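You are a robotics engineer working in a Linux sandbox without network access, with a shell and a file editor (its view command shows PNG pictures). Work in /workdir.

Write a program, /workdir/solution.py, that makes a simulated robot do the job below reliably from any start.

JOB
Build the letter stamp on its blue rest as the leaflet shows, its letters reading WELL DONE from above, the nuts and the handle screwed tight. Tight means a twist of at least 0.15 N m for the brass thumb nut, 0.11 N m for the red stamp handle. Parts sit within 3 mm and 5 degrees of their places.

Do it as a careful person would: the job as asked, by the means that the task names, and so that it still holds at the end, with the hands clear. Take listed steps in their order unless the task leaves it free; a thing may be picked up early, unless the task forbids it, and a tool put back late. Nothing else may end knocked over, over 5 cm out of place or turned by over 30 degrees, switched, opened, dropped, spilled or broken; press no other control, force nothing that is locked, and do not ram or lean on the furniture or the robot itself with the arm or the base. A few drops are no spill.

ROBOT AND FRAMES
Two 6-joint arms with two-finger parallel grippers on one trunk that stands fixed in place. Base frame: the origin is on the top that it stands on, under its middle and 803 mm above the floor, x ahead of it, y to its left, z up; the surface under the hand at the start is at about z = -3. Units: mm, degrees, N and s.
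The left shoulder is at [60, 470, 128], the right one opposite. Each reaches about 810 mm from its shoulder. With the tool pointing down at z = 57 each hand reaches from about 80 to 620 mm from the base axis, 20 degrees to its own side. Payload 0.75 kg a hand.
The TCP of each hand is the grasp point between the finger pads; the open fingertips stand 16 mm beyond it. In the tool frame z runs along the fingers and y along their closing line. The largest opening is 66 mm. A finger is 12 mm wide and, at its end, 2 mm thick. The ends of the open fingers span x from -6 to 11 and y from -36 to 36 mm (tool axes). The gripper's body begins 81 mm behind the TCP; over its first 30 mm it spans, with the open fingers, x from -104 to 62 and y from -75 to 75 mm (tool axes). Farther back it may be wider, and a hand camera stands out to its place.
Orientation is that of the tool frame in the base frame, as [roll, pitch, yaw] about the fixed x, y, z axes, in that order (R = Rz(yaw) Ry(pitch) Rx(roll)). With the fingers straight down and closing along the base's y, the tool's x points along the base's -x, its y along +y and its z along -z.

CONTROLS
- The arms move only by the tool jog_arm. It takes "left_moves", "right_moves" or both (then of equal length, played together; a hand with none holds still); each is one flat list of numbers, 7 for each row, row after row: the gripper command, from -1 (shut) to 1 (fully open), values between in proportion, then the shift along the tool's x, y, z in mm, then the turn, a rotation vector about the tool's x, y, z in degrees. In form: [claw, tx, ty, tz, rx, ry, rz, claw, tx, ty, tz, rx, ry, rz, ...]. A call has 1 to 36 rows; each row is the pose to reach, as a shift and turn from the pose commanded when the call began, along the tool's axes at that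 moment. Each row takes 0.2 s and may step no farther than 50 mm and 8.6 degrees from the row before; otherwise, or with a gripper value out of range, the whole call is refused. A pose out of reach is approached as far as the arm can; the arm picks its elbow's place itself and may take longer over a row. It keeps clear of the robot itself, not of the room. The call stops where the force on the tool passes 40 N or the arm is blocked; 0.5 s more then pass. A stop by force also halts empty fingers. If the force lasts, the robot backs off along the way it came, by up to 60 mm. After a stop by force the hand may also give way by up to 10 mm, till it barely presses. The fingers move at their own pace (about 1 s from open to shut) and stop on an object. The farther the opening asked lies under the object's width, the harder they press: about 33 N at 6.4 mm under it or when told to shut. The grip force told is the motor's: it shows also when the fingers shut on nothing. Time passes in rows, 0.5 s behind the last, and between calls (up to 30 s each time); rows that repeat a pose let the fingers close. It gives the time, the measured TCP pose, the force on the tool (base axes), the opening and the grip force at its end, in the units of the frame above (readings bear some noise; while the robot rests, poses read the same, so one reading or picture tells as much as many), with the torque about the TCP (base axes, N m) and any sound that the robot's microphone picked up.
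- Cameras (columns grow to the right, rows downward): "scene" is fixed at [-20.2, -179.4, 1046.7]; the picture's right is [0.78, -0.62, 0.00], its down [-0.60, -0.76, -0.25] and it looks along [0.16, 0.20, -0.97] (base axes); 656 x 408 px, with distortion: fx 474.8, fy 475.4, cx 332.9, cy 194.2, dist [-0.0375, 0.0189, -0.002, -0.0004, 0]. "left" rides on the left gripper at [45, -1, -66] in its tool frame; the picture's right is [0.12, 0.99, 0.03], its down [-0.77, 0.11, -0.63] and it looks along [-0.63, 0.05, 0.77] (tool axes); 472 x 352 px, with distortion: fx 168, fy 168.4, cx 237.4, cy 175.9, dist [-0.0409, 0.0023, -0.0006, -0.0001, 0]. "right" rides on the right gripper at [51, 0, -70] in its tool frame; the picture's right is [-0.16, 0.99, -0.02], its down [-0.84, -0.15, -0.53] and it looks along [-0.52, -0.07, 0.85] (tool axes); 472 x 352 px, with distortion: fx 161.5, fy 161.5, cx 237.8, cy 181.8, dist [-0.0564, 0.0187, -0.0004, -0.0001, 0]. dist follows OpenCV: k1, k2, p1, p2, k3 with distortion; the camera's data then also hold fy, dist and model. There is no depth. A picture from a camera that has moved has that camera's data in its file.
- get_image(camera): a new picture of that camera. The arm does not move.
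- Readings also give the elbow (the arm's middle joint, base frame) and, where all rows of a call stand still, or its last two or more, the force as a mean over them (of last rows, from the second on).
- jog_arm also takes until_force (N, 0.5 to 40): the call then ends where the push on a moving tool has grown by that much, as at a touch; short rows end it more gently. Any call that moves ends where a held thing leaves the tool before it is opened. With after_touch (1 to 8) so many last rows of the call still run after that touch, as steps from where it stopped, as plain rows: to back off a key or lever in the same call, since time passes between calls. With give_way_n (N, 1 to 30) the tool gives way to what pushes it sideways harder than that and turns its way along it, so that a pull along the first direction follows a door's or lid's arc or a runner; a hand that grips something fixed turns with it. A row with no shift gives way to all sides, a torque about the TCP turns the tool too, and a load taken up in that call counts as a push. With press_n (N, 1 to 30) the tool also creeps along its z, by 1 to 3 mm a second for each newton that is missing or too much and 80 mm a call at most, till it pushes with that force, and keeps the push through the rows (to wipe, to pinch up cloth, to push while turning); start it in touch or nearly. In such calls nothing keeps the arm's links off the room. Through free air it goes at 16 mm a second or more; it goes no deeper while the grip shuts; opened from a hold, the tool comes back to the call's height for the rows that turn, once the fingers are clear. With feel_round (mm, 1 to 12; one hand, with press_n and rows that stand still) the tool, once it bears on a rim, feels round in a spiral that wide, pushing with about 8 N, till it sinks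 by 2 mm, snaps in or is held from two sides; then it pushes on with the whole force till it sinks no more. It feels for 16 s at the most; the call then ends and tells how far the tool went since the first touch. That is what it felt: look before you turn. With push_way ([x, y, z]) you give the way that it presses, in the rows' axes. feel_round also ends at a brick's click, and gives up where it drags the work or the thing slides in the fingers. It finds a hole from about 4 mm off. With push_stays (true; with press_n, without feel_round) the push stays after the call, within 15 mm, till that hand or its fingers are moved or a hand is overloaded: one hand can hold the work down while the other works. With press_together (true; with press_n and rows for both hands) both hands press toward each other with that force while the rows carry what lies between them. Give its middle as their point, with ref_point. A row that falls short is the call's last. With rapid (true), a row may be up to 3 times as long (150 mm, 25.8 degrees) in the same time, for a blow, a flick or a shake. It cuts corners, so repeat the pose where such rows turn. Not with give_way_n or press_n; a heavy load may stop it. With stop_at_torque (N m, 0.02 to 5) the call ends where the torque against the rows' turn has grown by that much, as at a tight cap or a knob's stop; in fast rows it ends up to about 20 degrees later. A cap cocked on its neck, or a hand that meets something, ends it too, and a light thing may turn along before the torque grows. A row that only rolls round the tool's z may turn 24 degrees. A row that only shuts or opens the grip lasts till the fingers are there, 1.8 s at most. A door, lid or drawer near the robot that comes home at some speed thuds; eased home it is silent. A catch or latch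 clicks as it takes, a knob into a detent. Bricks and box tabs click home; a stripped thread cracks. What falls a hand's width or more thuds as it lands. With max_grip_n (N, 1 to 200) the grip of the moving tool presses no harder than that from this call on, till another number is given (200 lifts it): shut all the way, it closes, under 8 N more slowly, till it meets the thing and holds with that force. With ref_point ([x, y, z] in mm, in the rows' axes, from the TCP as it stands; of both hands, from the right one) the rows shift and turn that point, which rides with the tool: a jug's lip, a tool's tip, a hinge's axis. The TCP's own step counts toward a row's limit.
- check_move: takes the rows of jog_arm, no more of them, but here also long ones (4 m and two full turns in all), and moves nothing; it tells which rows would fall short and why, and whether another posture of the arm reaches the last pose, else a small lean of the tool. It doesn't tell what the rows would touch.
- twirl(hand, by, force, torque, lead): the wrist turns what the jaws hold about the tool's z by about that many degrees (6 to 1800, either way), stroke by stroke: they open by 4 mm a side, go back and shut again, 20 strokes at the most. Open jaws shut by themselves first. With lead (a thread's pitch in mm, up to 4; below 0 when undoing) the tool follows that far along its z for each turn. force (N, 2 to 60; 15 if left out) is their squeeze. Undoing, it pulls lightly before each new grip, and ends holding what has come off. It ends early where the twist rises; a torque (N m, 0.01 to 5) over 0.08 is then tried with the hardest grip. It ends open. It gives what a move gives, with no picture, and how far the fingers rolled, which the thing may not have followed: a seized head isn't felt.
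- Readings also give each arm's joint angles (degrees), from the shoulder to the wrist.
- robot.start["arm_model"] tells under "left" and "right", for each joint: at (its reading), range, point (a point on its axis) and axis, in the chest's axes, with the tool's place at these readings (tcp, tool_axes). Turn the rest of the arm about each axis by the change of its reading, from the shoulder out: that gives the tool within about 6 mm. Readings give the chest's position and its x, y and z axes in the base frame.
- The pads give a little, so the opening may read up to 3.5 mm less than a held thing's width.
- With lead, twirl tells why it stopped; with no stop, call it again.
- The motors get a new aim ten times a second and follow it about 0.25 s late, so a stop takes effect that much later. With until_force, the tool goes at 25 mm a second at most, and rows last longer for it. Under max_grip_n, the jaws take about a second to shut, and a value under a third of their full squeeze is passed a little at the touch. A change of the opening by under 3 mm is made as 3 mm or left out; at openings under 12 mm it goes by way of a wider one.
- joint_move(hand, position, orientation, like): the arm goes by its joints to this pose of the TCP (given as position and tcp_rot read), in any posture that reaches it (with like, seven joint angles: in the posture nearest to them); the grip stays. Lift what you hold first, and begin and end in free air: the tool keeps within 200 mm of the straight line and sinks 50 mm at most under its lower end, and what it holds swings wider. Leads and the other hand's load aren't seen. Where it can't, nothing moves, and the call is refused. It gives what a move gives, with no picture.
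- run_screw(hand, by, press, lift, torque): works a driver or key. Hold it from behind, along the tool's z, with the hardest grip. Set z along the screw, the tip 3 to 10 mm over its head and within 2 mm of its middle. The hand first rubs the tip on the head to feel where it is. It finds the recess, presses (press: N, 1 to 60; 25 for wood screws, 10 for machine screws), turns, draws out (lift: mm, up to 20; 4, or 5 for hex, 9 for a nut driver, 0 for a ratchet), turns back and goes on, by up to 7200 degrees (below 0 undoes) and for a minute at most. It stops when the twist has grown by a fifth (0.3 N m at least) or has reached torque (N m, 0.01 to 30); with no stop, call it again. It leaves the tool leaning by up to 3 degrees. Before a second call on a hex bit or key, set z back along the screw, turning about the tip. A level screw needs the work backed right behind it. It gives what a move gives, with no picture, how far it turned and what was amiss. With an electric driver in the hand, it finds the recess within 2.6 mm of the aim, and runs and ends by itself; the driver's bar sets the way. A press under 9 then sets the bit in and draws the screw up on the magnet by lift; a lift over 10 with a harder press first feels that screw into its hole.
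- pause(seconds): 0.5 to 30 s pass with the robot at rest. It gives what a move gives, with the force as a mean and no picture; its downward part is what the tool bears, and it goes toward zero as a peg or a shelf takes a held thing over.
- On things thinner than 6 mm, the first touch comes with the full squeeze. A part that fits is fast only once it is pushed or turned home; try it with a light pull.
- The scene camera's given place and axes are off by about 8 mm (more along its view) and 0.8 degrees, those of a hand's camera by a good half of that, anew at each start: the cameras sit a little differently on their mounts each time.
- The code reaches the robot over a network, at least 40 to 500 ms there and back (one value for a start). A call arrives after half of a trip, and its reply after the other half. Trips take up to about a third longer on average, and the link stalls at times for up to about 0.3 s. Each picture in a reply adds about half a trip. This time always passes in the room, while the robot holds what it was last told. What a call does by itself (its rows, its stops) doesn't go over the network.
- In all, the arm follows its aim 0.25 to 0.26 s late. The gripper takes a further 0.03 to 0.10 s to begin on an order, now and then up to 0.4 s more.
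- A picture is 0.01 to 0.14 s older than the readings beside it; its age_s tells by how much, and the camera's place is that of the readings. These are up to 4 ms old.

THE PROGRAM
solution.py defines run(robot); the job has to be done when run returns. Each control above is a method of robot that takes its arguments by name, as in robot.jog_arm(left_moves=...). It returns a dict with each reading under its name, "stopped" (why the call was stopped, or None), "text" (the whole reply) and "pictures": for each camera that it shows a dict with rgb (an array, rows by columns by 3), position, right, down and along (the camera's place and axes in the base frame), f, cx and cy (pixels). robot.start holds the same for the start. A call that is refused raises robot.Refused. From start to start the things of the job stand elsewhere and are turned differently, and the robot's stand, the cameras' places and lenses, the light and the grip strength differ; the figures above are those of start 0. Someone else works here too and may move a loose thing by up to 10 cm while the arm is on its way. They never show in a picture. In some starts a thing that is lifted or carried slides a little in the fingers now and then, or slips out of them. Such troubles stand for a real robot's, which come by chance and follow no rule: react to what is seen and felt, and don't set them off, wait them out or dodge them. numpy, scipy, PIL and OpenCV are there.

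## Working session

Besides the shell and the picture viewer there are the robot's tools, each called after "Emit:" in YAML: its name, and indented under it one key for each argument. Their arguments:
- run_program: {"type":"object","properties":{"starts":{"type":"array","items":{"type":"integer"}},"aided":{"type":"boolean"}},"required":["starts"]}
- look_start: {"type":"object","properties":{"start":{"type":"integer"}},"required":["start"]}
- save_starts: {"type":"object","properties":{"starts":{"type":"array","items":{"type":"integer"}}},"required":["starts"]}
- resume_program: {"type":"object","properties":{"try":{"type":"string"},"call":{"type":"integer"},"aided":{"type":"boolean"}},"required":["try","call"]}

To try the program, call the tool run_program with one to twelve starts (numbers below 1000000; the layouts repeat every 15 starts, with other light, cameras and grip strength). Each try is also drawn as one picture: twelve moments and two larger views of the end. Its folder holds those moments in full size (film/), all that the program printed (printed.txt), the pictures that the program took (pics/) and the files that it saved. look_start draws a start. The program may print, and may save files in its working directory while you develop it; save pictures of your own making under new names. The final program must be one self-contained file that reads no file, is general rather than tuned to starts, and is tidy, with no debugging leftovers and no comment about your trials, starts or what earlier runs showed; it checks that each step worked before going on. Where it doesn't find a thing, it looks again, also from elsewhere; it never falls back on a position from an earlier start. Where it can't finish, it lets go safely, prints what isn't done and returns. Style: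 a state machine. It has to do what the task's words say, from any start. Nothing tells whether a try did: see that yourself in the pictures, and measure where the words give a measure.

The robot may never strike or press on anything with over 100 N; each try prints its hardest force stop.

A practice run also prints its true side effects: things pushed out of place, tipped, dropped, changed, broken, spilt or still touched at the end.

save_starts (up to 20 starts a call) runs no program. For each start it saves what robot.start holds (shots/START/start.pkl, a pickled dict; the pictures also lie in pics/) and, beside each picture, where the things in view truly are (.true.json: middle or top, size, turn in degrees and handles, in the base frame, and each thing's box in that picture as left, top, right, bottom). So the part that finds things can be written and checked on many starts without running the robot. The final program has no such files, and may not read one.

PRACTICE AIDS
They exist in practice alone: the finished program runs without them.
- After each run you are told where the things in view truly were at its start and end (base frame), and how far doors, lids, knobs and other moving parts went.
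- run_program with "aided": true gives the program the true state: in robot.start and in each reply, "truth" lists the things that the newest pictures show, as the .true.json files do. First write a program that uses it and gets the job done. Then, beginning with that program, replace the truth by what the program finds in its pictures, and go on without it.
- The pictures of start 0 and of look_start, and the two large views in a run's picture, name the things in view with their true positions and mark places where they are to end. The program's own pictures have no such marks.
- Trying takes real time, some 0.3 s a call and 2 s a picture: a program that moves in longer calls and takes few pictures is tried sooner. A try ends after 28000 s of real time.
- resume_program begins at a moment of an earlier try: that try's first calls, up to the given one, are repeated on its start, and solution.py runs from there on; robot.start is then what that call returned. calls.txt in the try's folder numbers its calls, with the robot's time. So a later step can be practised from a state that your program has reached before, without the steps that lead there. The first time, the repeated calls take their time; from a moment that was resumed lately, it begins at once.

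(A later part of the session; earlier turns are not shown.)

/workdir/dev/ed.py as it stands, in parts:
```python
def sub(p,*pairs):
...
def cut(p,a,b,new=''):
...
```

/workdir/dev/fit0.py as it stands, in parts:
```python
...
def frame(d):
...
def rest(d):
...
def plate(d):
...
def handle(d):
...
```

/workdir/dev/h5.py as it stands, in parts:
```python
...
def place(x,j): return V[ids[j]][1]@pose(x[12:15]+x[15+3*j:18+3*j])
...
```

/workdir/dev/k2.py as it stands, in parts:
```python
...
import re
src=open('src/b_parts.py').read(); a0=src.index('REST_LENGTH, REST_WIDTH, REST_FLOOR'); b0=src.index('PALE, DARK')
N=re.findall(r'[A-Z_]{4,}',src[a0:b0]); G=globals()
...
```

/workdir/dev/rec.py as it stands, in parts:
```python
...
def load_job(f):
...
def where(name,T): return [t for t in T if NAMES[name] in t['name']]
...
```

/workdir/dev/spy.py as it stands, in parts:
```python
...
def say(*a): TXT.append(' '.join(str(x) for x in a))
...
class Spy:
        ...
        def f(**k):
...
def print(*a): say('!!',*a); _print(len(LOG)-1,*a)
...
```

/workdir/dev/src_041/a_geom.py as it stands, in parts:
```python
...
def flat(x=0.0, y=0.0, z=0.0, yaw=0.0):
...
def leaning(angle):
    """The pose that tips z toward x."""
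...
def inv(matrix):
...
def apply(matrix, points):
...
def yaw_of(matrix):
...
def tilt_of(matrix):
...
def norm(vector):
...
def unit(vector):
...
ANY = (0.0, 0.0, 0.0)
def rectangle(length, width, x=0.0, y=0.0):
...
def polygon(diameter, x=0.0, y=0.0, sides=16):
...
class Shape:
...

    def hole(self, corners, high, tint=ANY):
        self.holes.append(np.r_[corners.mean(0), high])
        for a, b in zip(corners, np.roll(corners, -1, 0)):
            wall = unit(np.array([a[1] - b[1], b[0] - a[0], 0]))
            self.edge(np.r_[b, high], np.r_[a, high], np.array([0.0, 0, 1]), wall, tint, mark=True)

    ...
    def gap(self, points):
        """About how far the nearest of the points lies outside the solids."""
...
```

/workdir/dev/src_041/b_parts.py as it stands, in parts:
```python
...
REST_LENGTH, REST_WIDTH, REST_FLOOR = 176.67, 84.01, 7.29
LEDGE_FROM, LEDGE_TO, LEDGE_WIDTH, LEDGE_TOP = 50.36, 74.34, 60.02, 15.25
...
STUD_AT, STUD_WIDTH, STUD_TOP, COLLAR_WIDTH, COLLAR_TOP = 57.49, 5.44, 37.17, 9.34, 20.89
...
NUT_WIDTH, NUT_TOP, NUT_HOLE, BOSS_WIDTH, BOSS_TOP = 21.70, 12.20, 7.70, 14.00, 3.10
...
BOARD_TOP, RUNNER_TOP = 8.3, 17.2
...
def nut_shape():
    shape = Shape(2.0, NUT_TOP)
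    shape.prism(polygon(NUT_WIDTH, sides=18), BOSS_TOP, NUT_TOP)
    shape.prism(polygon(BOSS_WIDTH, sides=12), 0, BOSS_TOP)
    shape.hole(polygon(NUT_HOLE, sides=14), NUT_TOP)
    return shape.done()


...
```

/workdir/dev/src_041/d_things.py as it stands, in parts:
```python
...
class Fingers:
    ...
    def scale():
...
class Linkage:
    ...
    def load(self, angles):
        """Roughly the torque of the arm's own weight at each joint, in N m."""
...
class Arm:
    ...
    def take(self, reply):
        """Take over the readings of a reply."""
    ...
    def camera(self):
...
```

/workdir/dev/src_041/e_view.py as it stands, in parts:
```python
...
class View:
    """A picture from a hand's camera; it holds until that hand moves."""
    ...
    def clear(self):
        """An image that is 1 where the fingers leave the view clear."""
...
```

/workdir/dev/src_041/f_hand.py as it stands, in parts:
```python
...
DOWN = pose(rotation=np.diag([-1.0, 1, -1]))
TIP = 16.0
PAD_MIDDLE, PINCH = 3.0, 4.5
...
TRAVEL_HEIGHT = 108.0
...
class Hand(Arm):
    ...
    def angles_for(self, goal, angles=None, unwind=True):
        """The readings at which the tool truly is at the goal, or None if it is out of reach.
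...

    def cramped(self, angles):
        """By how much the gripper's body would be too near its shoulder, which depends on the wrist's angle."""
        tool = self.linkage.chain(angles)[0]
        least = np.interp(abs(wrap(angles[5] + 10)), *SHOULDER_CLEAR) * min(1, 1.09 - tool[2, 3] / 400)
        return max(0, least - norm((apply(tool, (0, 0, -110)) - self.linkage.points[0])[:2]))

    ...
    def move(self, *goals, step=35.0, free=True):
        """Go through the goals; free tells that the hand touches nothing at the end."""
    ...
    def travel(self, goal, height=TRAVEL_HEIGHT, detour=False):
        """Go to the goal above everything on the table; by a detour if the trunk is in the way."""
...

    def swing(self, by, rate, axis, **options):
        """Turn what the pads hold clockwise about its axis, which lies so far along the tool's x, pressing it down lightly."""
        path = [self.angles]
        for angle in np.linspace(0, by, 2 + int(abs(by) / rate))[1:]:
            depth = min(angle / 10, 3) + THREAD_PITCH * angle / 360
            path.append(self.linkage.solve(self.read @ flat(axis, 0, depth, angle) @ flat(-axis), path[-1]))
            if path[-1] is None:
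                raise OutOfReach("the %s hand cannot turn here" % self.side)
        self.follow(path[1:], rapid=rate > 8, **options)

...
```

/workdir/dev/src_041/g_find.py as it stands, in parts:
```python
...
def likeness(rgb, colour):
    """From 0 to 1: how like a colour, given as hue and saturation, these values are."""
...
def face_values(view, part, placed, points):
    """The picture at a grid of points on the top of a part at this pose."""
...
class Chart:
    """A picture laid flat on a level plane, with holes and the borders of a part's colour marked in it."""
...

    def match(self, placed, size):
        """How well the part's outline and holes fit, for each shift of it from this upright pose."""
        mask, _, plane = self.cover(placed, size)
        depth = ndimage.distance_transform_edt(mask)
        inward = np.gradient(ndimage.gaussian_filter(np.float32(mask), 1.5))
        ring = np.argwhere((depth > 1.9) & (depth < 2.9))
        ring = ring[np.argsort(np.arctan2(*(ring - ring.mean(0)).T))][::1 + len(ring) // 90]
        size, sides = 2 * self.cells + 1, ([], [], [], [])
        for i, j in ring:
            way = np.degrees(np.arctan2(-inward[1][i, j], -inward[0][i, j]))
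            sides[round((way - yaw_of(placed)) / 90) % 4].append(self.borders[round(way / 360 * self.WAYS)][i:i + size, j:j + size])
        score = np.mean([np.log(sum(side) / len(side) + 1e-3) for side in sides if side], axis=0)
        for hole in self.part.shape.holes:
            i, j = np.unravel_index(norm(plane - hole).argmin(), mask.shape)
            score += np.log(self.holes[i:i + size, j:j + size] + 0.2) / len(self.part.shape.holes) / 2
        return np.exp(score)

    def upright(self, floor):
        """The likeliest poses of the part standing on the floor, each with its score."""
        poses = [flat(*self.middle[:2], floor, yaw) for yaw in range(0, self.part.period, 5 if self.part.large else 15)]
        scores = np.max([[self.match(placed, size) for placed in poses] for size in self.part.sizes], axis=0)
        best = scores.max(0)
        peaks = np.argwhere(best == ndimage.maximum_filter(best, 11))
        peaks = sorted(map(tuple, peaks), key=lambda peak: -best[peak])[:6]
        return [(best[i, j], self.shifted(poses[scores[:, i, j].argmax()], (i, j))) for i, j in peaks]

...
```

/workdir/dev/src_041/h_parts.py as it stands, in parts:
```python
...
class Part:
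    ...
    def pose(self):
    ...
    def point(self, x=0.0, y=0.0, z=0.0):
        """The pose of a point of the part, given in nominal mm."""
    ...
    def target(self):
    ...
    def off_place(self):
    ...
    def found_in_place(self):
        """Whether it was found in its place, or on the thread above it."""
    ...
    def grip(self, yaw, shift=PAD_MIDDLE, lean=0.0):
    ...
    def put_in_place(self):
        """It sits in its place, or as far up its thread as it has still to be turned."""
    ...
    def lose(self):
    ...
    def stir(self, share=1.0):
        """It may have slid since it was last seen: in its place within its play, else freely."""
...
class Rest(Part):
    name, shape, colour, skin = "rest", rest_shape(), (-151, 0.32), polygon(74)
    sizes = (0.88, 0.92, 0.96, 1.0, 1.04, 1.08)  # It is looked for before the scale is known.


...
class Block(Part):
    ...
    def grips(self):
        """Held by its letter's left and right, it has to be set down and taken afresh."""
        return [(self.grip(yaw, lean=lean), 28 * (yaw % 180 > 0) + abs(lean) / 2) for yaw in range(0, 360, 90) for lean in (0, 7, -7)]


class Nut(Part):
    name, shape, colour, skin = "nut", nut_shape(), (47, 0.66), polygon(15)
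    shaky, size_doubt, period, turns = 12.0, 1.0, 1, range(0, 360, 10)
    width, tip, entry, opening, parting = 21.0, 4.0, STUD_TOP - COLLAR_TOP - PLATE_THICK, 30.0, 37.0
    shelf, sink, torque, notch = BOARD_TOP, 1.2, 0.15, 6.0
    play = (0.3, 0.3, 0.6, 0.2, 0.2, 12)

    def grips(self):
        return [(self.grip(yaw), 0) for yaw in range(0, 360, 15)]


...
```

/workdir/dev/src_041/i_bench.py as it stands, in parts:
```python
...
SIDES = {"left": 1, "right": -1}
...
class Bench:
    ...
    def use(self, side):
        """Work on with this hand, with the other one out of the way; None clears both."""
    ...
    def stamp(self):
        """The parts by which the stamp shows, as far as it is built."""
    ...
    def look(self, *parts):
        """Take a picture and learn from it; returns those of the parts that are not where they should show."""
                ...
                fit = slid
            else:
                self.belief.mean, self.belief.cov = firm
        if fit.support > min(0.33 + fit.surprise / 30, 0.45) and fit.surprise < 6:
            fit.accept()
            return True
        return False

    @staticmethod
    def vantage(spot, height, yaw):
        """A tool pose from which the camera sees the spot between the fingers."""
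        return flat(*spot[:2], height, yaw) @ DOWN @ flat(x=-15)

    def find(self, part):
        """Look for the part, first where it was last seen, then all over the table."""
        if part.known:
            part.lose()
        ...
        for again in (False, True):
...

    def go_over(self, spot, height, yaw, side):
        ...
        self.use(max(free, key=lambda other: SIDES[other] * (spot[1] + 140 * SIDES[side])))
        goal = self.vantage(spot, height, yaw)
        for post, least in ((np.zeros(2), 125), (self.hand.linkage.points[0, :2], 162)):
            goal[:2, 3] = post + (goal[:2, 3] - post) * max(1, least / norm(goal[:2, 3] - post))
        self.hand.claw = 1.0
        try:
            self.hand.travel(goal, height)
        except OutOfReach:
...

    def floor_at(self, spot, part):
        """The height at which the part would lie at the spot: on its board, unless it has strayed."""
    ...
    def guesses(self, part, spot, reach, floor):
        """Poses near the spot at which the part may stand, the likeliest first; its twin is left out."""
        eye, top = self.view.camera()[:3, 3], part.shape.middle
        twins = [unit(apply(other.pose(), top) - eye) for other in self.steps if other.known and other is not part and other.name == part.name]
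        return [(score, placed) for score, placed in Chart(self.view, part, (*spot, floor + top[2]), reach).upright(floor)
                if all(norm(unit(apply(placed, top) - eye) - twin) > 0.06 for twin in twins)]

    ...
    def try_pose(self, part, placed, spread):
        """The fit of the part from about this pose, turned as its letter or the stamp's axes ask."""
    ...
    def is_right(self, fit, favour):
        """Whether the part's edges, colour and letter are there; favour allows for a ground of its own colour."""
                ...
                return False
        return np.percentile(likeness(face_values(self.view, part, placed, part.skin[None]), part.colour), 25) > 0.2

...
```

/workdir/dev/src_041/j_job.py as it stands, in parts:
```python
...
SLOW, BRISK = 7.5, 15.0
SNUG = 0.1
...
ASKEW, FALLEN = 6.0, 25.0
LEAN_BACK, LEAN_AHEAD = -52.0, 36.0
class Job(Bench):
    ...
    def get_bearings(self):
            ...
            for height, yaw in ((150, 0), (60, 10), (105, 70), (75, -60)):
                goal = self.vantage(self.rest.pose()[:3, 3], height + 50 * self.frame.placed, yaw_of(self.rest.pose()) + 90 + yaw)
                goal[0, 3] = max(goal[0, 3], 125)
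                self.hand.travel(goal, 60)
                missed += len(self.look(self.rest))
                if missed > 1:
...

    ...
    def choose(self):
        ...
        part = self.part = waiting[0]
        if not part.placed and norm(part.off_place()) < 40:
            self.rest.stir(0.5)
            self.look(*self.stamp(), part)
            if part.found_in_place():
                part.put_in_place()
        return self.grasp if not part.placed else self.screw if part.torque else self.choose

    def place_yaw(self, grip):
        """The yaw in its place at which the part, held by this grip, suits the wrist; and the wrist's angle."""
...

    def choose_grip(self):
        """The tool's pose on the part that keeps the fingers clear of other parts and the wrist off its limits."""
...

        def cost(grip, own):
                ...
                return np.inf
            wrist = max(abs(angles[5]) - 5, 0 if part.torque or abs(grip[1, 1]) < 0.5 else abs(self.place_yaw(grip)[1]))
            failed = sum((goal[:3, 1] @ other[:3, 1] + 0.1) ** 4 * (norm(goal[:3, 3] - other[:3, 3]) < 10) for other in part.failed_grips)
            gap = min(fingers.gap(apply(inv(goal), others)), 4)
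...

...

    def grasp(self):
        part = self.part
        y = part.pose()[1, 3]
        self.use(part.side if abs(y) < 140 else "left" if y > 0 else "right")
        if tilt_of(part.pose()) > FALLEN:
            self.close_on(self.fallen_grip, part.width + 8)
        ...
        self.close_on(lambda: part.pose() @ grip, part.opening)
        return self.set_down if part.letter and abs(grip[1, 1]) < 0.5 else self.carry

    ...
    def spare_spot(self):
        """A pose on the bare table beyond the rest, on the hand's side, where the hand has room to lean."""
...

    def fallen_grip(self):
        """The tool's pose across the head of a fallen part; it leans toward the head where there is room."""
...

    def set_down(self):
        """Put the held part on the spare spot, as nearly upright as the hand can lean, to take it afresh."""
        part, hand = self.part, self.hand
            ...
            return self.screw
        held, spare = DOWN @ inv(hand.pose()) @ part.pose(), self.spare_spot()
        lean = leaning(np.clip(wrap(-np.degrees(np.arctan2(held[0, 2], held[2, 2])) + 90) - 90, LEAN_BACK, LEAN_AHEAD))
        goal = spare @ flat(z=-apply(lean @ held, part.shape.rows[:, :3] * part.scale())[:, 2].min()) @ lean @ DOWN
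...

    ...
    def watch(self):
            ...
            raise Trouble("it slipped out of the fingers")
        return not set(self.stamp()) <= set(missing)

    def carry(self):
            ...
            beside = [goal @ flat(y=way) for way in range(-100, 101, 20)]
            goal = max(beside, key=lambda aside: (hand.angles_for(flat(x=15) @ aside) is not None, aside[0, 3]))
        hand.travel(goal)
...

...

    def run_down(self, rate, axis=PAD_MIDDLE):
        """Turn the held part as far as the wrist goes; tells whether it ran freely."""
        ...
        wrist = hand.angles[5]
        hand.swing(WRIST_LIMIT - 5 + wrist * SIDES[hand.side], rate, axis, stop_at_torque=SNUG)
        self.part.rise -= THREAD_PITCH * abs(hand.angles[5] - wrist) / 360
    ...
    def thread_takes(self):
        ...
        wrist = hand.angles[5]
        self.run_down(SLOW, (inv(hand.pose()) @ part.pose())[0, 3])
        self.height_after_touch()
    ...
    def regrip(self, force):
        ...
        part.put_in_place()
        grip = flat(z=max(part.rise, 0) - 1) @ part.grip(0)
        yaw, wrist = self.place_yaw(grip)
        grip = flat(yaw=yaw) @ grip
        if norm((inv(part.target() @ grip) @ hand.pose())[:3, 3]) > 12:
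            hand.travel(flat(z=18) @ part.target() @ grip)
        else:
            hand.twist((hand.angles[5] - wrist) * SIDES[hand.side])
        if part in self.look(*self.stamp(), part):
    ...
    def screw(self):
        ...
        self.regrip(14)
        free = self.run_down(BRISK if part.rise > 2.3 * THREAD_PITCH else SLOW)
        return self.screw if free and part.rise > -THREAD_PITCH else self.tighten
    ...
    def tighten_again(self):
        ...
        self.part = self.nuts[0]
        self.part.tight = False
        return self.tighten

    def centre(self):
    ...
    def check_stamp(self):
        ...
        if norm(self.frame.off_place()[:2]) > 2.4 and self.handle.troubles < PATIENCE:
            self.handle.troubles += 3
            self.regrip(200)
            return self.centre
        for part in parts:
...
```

View /workdir/v/a.png

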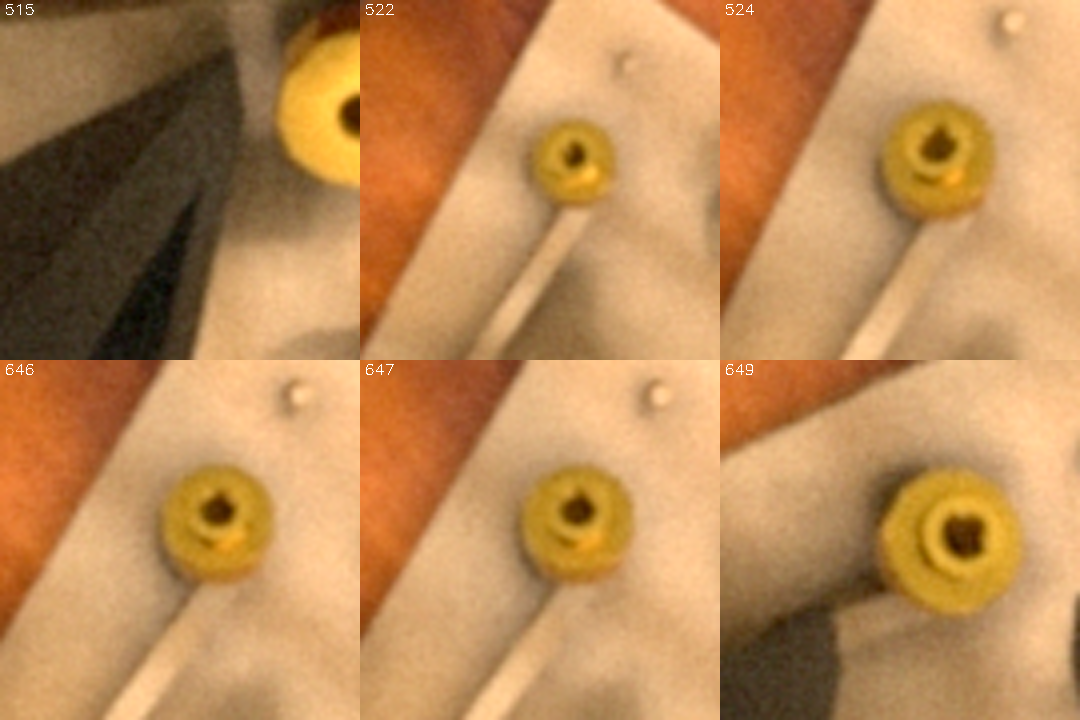

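```bash
cd /workdir && diff -rq src dev/src_041; cat > /tmp/e.py <<'E'
exec(open('/workdir/dev/ed.py').read())
sub('f_hand.py',("""    def cramped(self, angles):""","""    def reaches(self, goal):
        \"\"\"Whether the tool gets to the goal from the height at which it travels, with some margin.\"\"\"
        return self.angles_for(flat(z=max(TRAVEL_HEIGHT - goal[2, 3], 0) + 15) @ goal) is not None

    def reaches_down_to(self, place):
        return self.reaches(pose(place[:3, 3]) @ DOWN)

    def cramped(self, angles):"""),
("def swing(self, by, rate, axis, **options):","def swing(self, by, rate, axis, press, **options):"),
("which lies so far along the tool's x, pressing it down lightly.","which lies so far along the tool's x, aiming press mm below it."),
("min(angle / 10, 3)","min(angle / 10, press)"))
cut('i_bench.py',"    @staticmethod\n    def vantage","    def find(",'''    def vantage(self, spot, height, yaw):
        """A tool pose within reach from which the camera sees the spot, if it can between the fingers."""
        goal, shoulder = flat(*spot[:2], height, yaw) @ DOWN @ flat(x=-15), self.hand.linkage.points[0, :2]
        for post, least in ((np.zeros(2), 125), (shoulder, 162)):
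            goal[:2, 3] = post + (goal[:2, 3] - post) * max(1, least / norm(goal[:2, 3] - post))
        while norm(goal[:2, 3] - shoulder) > 450 and not self.hand.reaches(goal):
            goal[:2, 3] -= 10 * unit(goal[:2, 3] - shoulder)
        return goal

''')
sub('i_bench.py',("""        goal = self.vantage(spot, height, yaw)
        for post, least in ((np.zeros(2), 125), (self.hand.linkage.points[0, :2], 162)):
            goal[:2, 3] = post + (goal[:2, 3] - post) * max(1, least / norm(goal[:2, 3] - post))
""",""),("self.hand.travel(goal, height)","self.hand.travel(self.vantage(spot, height, yaw), min(height, TRAVEL_HEIGHT))"),
("""        return np.percentile(likeness(face_values(self.view, part, placed, part.skin[None]), part.colour), 25) > 0.2""",
"""        skin = part.rim if part is self.rest and self.frame.placed else part.skin
        return np.percentile(likeness(face_values(self.view, part, placed, skin[None]), part.colour), 25) > 0.2"""))
sub('h_parts.py',("""    sizes = (0.88,""","""    rim = np.vstack([rectangle(length, REST_WIDTH - 6) for length in (30, 90, 150, 170)])
    sizes = (0.88,"""),
('''        """Held by its letter's left and right, it has to be set down and taken afresh."""
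        return [(self.grip(yaw, lean=lean), 28 * (yaw % 180 > 0) + abs(lean) / 2)''','''        return [(self.grip(yaw, lean=lean), abs(lean) / 2)'''),
("""    shelf, sink, torque, notch = BOARD_TOP, 1.2, 0.15, 6.0
""","""    shelf, tilts = BOARD_TOP, (20, 40, 65, 90, 115, 140, 160, 180)
    sink, torque, notch = 1.2, 0.15, 6.0
"""))
sub('b_parts.py',("""    def hole(self, corners, high, tint=ANY):
        self.holes.append(np.r_[corners.mean(0), high])
""","""    def hole(self, corners, high, tint=ANY, facing=1):
        if facing > 0:
            self.holes.append(np.r_[corners.mean(0), high])
"""),("np.array([0.0, 0, 1]), wall, tint, mark=True)","np.array([0.0, 0, facing]), wall, tint, mark=True)"),
("""    shape.hole(polygon(NUT_HOLE, sides=14), NUT_TOP)
""","""    shape.hole(polygon(NUT_HOLE, sides=14), NUT_TOP)
    shape.hole(polygon(NUT_HOLE, sides=14), 0, facing=-1)
"""))
sub('j_job.py',("""                goal = self.vantage(self.rest.pose()[:3, 3], height + 50 * self.frame.placed, yaw_of(self.rest.pose()) + 90 + yaw)
                goal[0, 3] = max(goal[0, 3], 125)
                self.hand.travel(goal, 60)
""","""                rest = self.rest.pose()
                self.hand.travel(self.vantage(rest[:3, 3], height + 50 * self.frame.placed, yaw_of(rest) + 90 + yaw), 60)
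"""),
("""        if not part.placed and norm(part.off_place()) < 40:
            self.rest.stir(0.5)
            self.look(*self.stamp(), part)
            if part.found_in_place():
                part.put_in_place()
""","""        if not part.placed and norm(part.off_place()) < 70:
            self.rest.stir(0.5)
            if self.rest in self.look(*self.stamp(), part):
                self.find(self.rest)
            if part.found_in_place():
                part.put_in_place()
        self.use_hand_for(part)
"""),
("""    def place_yaw(self, grip):""",'''    def use_hand_for(self, part):
        """Take a hand that reaches the part and, if either does, its place too."""
        def merit(side):
            return [self.hands[side].reaches_down_to(end) for end in (part.pose(), part.target())] + [side == part.side]

        self.use(max(SIDES, key=merit))

    def place_yaw(self, grip):'''),
("""    def choose_grip(self):""",'''    def gets_home(self, grip):
        """Whether the part can be put in its place by this grip: no finger fits between the letters of a word."""
        crosswise = self.part.letter and abs(grip[1, 1]) < 0.5
        return not crosswise and self.hand.reaches(self.part.target() @ flat(yaw=self.place_yaw(grip)[0]) @ grip)

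    def choose_grip(self):'''),
("""            wrist = max(abs(angles[5]) - 5, 0 if part.torque or abs(grip[1, 1]) < 0.5 else abs(self.place_yaw(grip)[1]))
""","""            wrist = max(abs(angles[5]) - 5, 0)
            if not part.torque and self.gets_home(grip):
                wrist, own = max(wrist, abs(self.place_yaw(grip)[1])), own - 28
"""),
("""        y = part.pose()[1, 3]
        self.use(part.side if abs(y) < 140 else "left" if y > 0 else "right")
""",""),
("return self.set_down if part.letter and abs(grip[1, 1]) < 0.5 else self.carry","return self.carry if self.gets_home(grip) else self.set_down"),
("""key=lambda aside: (hand.angles_for(flat(x=15) @ aside) is not None, aside[0, 3]))""","""key=lambda aside: (hand.reaches(aside), aside[0, 3]))"""),
("return not set(self.stamp()) <= set(missing)","return not set(self.stamp()[:2]) <= set(missing)"),
("def run_down(self, rate, axis=PAD_MIDDLE):","def run_down(self, rate, axis, press):"),
("rate, axis, stop_at_torque=SNUG)","rate, axis, press, stop_at_torque=SNUG)"),
("self.run_down(SLOW, (inv(hand.pose()) @ part.pose())[0, 3])","self.run_down(SLOW, (inv(hand.pose()) @ part.pose())[0, 3], 3)"),
("THREAD_PITCH else SLOW)","THREAD_PITCH else SLOW, PAD_MIDDLE, np.clip(part.rise - 2, 0, 3))"),
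("flat(z=max(part.rise, 0) - 1) @ part.grip(0)","flat(z=max(part.rise - 1, 0)) @ part.grip(0)"),
("""        if norm((inv(part.target() @ grip) @ hand.pose())[:3, 3]) > 12:
            hand.travel(flat(z=18) @ part.target() @ grip)
        else:
""","""        way = (part.target() @ flat(z=grip[2, 3]) - hand.pose())[:3, 3]
        if norm(way) > 12:
            hand.travel(flat(z=18) @ part.target() @ grip)
        else:
            if norm(way[:2]) > 5 or way[2] > 1.5:  # The fingertips would sweep the part or the plate.
                hand.move(pose(way) @ hand.pose(), step=5)
"""),
("""        self.part.tight = False
""","""        self.part.tight = False
        self.use_hand_for(self.part)
"""),
("""            self.handle.troubles += 3
""","""            self.handle.troubles += 3
            self.use_hand_for(self.handle)
"""))
cut('j_job.py',"    def fallen_grip(self):","    def set_down(self):",'''    def shared_spot(self):
        """A pose on the bare table, clear of the rest, that both hands reach."""
        spots = [self.table.pose() @ flat(x, y, 0, -90 * SIDES[self.hand.side]) for y in (0, -40, 40) for x in range(150, 340, 20)]
        spots = [spot for spot in spots if all(hand.reaches_down_to(spot @ flat(z=150)) for hand in self.hands.values())]
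        return max(spots, key=lambda spot: min(self.rest.shape.gap(apply(inv(self.rest.pose()), spot[None, :3, 3])), 60))

    def fallen_grip(self):
        """The tool's pose across the head of a fallen part; it leans toward the head where there is room."""
        part, spare = self.part, self.spare_spot()
        head = part.point(z=part.tip + PINCH)
        upside_down = head[2, 2] < -0.93
        yaw = yaw_of(spare) if upside_down else np.degrees(np.arctan2(head[1, 2], head[0, 2]))
        if norm((head - spare)[:2, 3]) < 45 and (upside_down or head[:3, 2] @ spare[:3, 0] > 0.85):
            height, lean, aside = spare[2, 3] + (6 if upside_down else part.width / 2) + 1.5, LEAN_AHEAD, 0
        else:
            floor = spare[2, 3] + BOARD_TOP if part.letter else apply(part.pose(), part.shape.rows[:, :3])[:, 2].min()
            height, lean, aside = max(head[2, 3], floor + PINCH + 1.5), 0, 3 * ((part.troubles + 1) % 3 - 1)
        return flat(*head[:2, 3], height, yaw) @ leaning(lean) @ DOWN @ flat(-PAD_MIDDLE, aside, PINCH - TIP)

''')
sub('j_job.py',('''"""Put the held part on the spare spot, as nearly upright as the hand can lean, to take it afresh."""''','''"""Put the held part on the table, as nearly upright as the hand can lean, for either hand to take it afresh."""'''),
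("""        held, spare = DOWN @ inv(hand.pose()) @ part.pose(), self.spare_spot()
""","""        held = DOWN @ inv(hand.pose()) @ part.pose()
        keeps = part.large or tilt_of(held) > FALLEN or hand.reaches_down_to(part.target())
        spare = self.spare_spot() if keeps else self.shared_spot()
"""))
E
python /tmp/e.py; python dev/build.py; cat dev/xa.py
```

```text
1835 lines
# whole job with deliberate drops
PLAN={}; rng=np.random.default_rng(5)
_carry=Job.carry
def carry(j):
    p=j.part; h=j.hand; k=j.steps.index(p)
    if k in DROP and k not in PLAN:
        PLAN[k]=1; h.lift(25,step=12); share=DROP[k]
        if share>=0:
            g=h.pose(); g[:2,3]+=share*(p.target()[:2,3]-g[:2,3])+(4,1); g[2,3]=TRAVEL_HEIGHT; h.travel(g)
        else: h.move(flat(4,1)@h.pose())
        h.open_to(p.opening); raise Trouble('dropped')
    return _carry(j)
Job.carry=carry
def _sd(j): _print(len(LOG)-1,'set down',j.part.name,'tilt %.0f'%tilt_of(j.part.pose()))
wrapm(Job,'set_down',None,_sd)
DROP={2:.55,3:.9,4:.6,5:0,9:.3,10:.5,11:.9,12:.45}
Traceback (most recent call last):
  File "/tmp/e.py", line 38, in <module>
    sub('b_parts.py',("""    def hole(self, corners, high, tint=ANY):
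    ~~~^^^^^^^^^^^^^^^^^^^^^^^^^^^^^^^^^^^^^^^^^^^^^^^^^^^^^^^^^^^^^^
            self.holes.append(np.r_[corners.mean(0), high])
            ^^^^^^^^^^^^^^^^^^^^^^^^^^^^^^^^^^^^^^^^^^^^^^^
    ...<6 lines>...
        shape.hole(polygon(NUT_HOLE, sides=14), 0, facing=-1)
        ^^^^^^^^^^^^^^^^^^^^^^^^^^^^^^^^^^^^^^^^^^^^^^^^^^^^^
    """))
    ^^^^^
  File "<string>", line 4, in sub
AssertionError: ('b_parts.py', '    def hole(self, corners, high, tint=ANY):\n        self.holes.append(np.r_[corners.mean(0), high])\n', 0)
```

```bash
cd /workdir && cp dev/src_041/*.py src/ && grep -l "def hole" src/*.py && python - <<'E'
s=open('/tmp/e.py').read()
s=s.replace('''sub('b_parts.py',("""    def hole(''','''sub('a_geom.py',("""    def hole(''').replace('''wall, tint, mark=True)"),\n("""    shape.hole''','''wall, tint, mark=True)"))\nsub('b_parts.py',("""    shape.hole''')
open('/tmp/e.py','w').write(s)
E
python /tmp/e.py; python dev/build.py; diff -rq src dev/src_041
```

```text
src/a_geom.py
1867 lines
Files src/a_geom.py and dev/src_041/a_geom.py differ
Files src/b_parts.py and dev/src_041/b_parts.py differ
Files src/f_hand.py and dev/src_041/f_hand.py differ
Files src/h_parts.py and dev/src_041/h_parts.py differ
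Files src/i_bench.py and dev/src_041/i_bench.py differ
Files src/j_job.py and dev/src_041/j_job.py differ
```

```bash
cd /workdir && export OMP_NUM_THREADS=1; cat > dev/st.py <<'E'
exec(open('/workdir/dev/rec.py').read())
import os,re
exec(os.environ.get('X',''))
_L={}
def at(d,i):
    """the job as of the last snapshot before picture i, looking at that picture"""
    if d not in _L: _L.clear(); _L[d]=pickle.load(open(d+'/log.pkl','rb'))
    L=_L[d]; n=max(k for k in (int(re.findall(r'state(\d+)',f)[0]) for f in glob.glob(d+'/state*.pkl')) if k<=i)
    j=load_job(d+'/state%d.pkl'%n); return see(j,L,i)
def see(j,L,i):
    side=L[i][1]['camera']; h=j.hand=j.hands[side]; h.take([x[2] for x in L[:i] if x[0]=='jog_arm'][-1]); p=L[i][2]['pictures'][side]
    j.view=View(h,dict(p,rgb=cv2.imdecode(p['rgb'],1)),j.parts); return j,[t for t in L[i][2].get('truth',[]) if 'yaw' in t]
E
cat > /tmp/t.py <<'E'
exec(open('/workdir/dev/st.py').read())
for d in sorted(glob.glob('/workdir/runs/04[012]*')):
    T=open(d+'/say.txt').read(); I=[int(re.findall(r'look (\d+)',T.split(k)[1])[0]) for k in('CHECK_LETTERS','CHECK_STAMP') if k in T]+([493] if d.endswith('65') else [])
    o=[]
    for i in I:
        j,Tr=at(d,i); r=j.rest; r.lose(); spot=r.hint
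        g=j.guesses(r,spot,60,j.floor_at(spot,r)); f=j.try_pose(r,g[0][1],(2.5,2.5,.02,.1,.1,3)); pl=j.view.camera()@f.placed
        o.append('%d g %.2f/%.2f fit %d/%.2f/%.1f like %.2f %s err %.0f'%(i,g[0][0],g[1][0],f.count,f.support,f.surprise,np.percentile(likeness(face_values(j.view,r,pl,r.rim[None]),r.colour),25),j.is_right(f,0),norm(pl[:2,3]-where('rest',Tr)[0]['centre'][:2])))
    print(d[-2:],*o,sep=' | ')
E
python /tmp/t.py
```

```text
34 | 291 g 0.41/0.15 fit 402/0.64/2.4 like 0.73 True err 5 | 685 g 0.10/0.09 fit 154/0.56/2.1 like 0.00 False err 89
56 | 309 g 0.46/0.13 fit 358/0.62/1.6 like 0.80 True err 3 | 634 g 0.12/0.10 fit 164/0.56/3.6 like 0.02 False err 2
60 | 276 g 0.43/0.15 fit 375/0.69/1.5 like 0.62 True err 5 | 562 g 0.10/0.08 fit 208/0.34/1.2 like 0.00 False err 68
61 | 265 g 0.37/0.15 fit 392/0.71/1.5 like 0.49 True err 4 | 590 g 0.13/0.12 fit 219/0.72/1.4 like 0.01 False err 3
62 | 264 g 0.37/0.16 fit 402/0.66/1.6 like 0.60 True err 1 | 657 g 0.11/0.09 fit 132/0.44/2.1 like 0.00 False err 70
63 | 323 g 0.58/0.16 fit 365/0.73/1.7 like 0.78 True err 4 | 635 g 0.07/0.07 fit 121/0.54/3.0 like 0.00 False err 95
65 | 288 g 0.41/0.16 fit 387/0.72/1.3 like 0.69 True err 2 | 493 g 0.28/0.13 fit 185/0.70/2.5 like 0.29 True err 1
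67 | 273 g 0.46/0.14 fit 376/0.70/1.2 like 0.66 True err 5 | 580 g 0.10/0.10 fit 271/0.49/4.1 like 0.00 False err 72
68 | 376 g 0.42/0.16 fit 398/0.72/0.9 like 0.59 True err 3
69 | 292 g 0.28/0.13 fit 378/0.58/2.0 like 0.51 True err 6 | 605 g 0.10/0.09 fit 114/0.18/1.6 like 0.01 False err 71
70 | 276 g 0.56/0.15 fit 357/0.72/2.0 like 0.61 True err 6 | 573 g 0.10/0.09 fit 53/0.34/6.0 like 0.00 False err 85
72
73
74 | 295 g 0.47/0.16 fit 371/0.64/1.7 like 0.82 True err 5 | 611 g 0.13/0.10 fit 146/0.63/1.7 like 0.03 False err 5
```

```bash
cd /workdir && export OMP_NUM_THREADS=1; cat > /tmp/e.py <<'E'
exec(open('/workdir/dev/ed.py').read())
sub('g_find.py',("def match(self, placed, size):","def match(self, placed, size, covered):"),
("np.log(sum(side) / len(side) + 1e-3)","np.log(sum(side) / len(side) + (0.07 if covered else 0.001))"),
('''    def upright(self, floor):
        """The likeliest poses of the part standing on the floor, each with its score."""''','''    def upright(self, floor, covered):
        """The likeliest poses of the part standing on the floor, each with its score; if covered, a side may not show."""'''),
("self.match(placed, size)","self.match(placed, size, covered)"))
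sub('i_bench.py',("""        return [(score, placed) for score, placed in Chart(self.view, part, (*spot, floor + top[2]), reach).upright(floor)
""","""        chart = Chart(self.view, part, (*spot, floor + top[2]), reach)
        return [(score, placed) for score, placed in chart.upright(floor, part is self.rest and self.plate.placed)
"""),
("""        skin = part.rim if part is self.rest and self.frame.placed else part.skin
""","""        skin, hidden = (part.rim, 70) if part is self.rest and self.frame.placed else (part.skin, 25)
"""),("part.colour), 25) > 0.2","part.colour), hidden) > 0.2"))
E
python /tmp/e.py; python dev/build.py; sed -i 's/r.colour),25)/r.colour),70)/; s/for k in(.CHECK_LETTERS.,.CHECK_STAMP.) if k in T\]/for k in("CHECK_STAMP",) if k in T]+[int(re.findall(r"look (\\d+)",T.split(k)[1])[2]) for k in("CHECK_STAMP",) if k in T]/' /tmp/t.py; python /tmp/t.py; python dev/show2.py 041_start63 3 1 0 0 472 352 635r 636 638r
```

```text
1868 lines
34 | 685 g 0.18/0.18 fit 250/0.51/3.7 like 0.66 False err 73 | 688 g 0.20/0.19 fit 254/0.65/3.2 like 0.80 True err 4
56 | 634 g 0.23/0.19 fit 164/0.56/3.6 like 0.76 False err 2 | 637 g 0.18/0.18 fit 148/0.28/4.5 like 0.59 False err 67
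60 | 562 g 0.20/0.19 fit 208/0.34/1.2 like 0.34 False err 68 | 565 g 0.21/0.19 fit 258/0.55/2.5 like 0.67 True err 5
61 | 590 g 0.25/0.21 fit 219/0.72/1.4 like 0.88 True err 3 | 593 g 0.21/0.20 fit 205/0.61/2.2 like 0.92 True err 3
62 | 657 g 0.20/0.19 fit 132/0.44/2.1 like 0.69 False err 70 | 660 g 0.29/0.22 fit 259/0.67/3.8 like 0.85 True err 3
63 | 635 g 0.16/0.15 fit 121/0.54/3.0 like 0.03 False err 95 | 638 g 0.17/0.16 fit 183/0.63/2.3 like 0.48 True err 4
65 | 493 g 0.37/0.24 fit 185/0.70/2.5 like 0.83 True err 1
67 | 580 g 0.18/0.18 fit 271/0.49/4.1 like 0.47 False err 72 | 583 g 0.18/0.17 fit 189/0.56/4.9 like 0.63 False err 5
68
69 | 605 g 0.19/0.17 fit 204/0.74/2.6 like 0.88 True err 7 | 608 g 0.20/0.18 fit 221/0.69/5.5 like 0.88 True err 6
70 | 573 g 0.17/0.17 fit 146/0.60/3.5 like 0.35 True err 6 | 576 g 0.20/0.19 fit 116/0.68/2.0 like 0.41 True err 5
72
73
74 | 611 g 0.22/0.17 fit 146/0.63/1.7 like 0.74 True err 5 | 614 g 0.18/0.18 fit 68/0.43/2.8 like 0.38 False err 83
```

View /workdir/v/a.png

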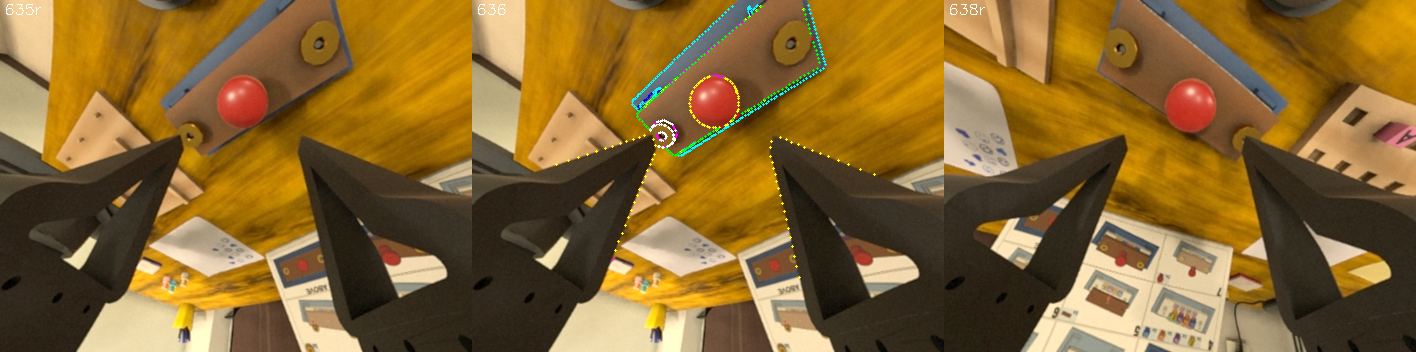

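```bash
cd /workdir && export OMP_NUM_THREADS=1; cp dev/src_041/g_find.py src/; cat > /tmp/e.py <<'E'
exec(open('/workdir/dev/ed.py').read())
sub('i_bench.py',("""        chart = Chart(self.view, part, (*spot, floor + top[2]), reach)
        return [(score, placed) for score, placed in chart.upright(floor, part is self.rest and self.plate.placed)
""","""        return [(score, placed) for score, placed in Chart(self.view, part, (*spot, floor + top[2]), reach).upright(floor)
"""),
("""        eye, top = self.view.camera()[:3, 3], part.shape.middle
""","""        if part is self.rest and self.plate.placed:  # The plate hides most of it.
            above = (LEDGE_TOP + COLLAR_TOP) * part.scale()
            return [(score, placed @ flat(z=-above)) for score, placed in self.guesses(self.plate, spot, reach, floor + above)]
        eye, top = self.view.camera()[:3, 3], part.shape.middle
"""))
E
python /tmp/e.py; python dev/build.py; python /tmp/t.py
```

```text
1870 lines
34 | 685 g 0.27/0.22 fit 225/0.58/3.0 like 0.72 True err 4 | 688 g 0.24/0.21 fit 270/0.59/4.0 like 0.80 True err 4
56 | 634 g 0.28/0.17 fit 163/0.62/2.3 like 0.79 True err 2 | 637 g 0.27/0.16 fit 255/0.42/6.8 like 0.85 False err 3
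60 | 562 g 0.36/0.18 fit 259/0.66/2.7 like 0.53 True err 5 | 565 g 0.30/0.15 fit 291/0.49/2.9 like 0.67 False err 5
61 | 590 g 0.31/0.19 fit 152/0.77/2.1 like 0.88 True err 3 | 593 g 0.27/0.19 fit 143/0.61/2.4 like 0.92 True err 3
62 | 657 g 0.35/0.16 fit 194/0.61/2.8 like 0.82 True err 3 | 660 g 0.30/0.20 fit 262/0.57/3.2 like 0.87 True err 3
63 | 635 g 0.39/0.19 fit 185/0.75/2.1 like 0.42 True err 5 | 638 g 0.38/0.16 fit 198/0.59/4.0 like 0.46 True err 4
65 | 493 g 0.30/0.17 fit 209/0.71/2.7 like 0.84 True err 1
67 | 580 g 0.40/0.15 fit 261/0.55/2.7 like 0.56 True err 5 | 583 g 0.31/0.16 fit 214/0.70/3.1 like 0.54 True err 5
68
69 | 605 g 0.23/0.18 fit 207/0.72/3.3 like 0.88 True err 7 | 608 g 0.23/0.22 fit 195/0.61/3.9 like 0.87 True err 7
70 | 573 g 0.20/0.15 fit 135/0.64/1.8 like 0.35 True err 6 | 576 g 0.27/0.14 fit 136/0.64/2.0 like 0.42 True err 5
72
73
74 | 611 g 0.25/0.20 fit 114/0.62/4.3 like 0.72 True err 5 | 614 g 0.24/0.23 fit 110/0.44/3.2 like 0.77 False err 4
```

```bash
cd /workdir && ls && ls dev && wc -l src/*.py && ls runs | tail -12
```

```text
dev
pics
runs
shots
solution.py
src
start0
v
at.py
b1.py
base0.py
build.py
c1.py
c2.py
calls.py
cl.py
crop.py
d0.py
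d1.py
dump.py
ed.py
ev.py
evall.sh
f1.py
f2.py
f3.py
fg.py
fit0.py
g1.py
h1.py
h2.py
h3.py
h4.py
h5.py
k1.py
k2.py
kin0.py
l1.py
l2.py
lib.py
m1.py
m2.pkl
m2.py
m3.py
mont.py
nutfit.py
plot.py
pull.py
pull2.py
r1.py
rec.py
replay.py
sc.py
show.py
show2.py
spy.py
src_024
src_032
src_041
st.py
stop2.py
sum.py
t.py
thr.py
tr.py
trace.py
tt.py
v1.py
v2.py
v3.py
v4.py
v5.py
v6.py
walk.py
x1.py
x2.py
x3.py
x4.py
x5.py
x6.py
x7.py
x8.py
x9.py
xa.py
xb.py
xc.py
xd.py
xe.py
xf.py
xg.py
  217 src/a_geom.py
  136 src/b_parts.py
   63 src/c_belief.py
  133 src/d_things.py
  154 src/e_view.py
  201 src/f_hand.py
  139 src/g_find.py
  157 src/h_parts.py
  200 src/i_bench.py
  470 src/j_job.py
 1870 total
041_start60
041_start61
041_start62
041_start63
042_start65
042_start67
042_start68
042_start69
042_start70
042_start72
042_start73
042_start74
```

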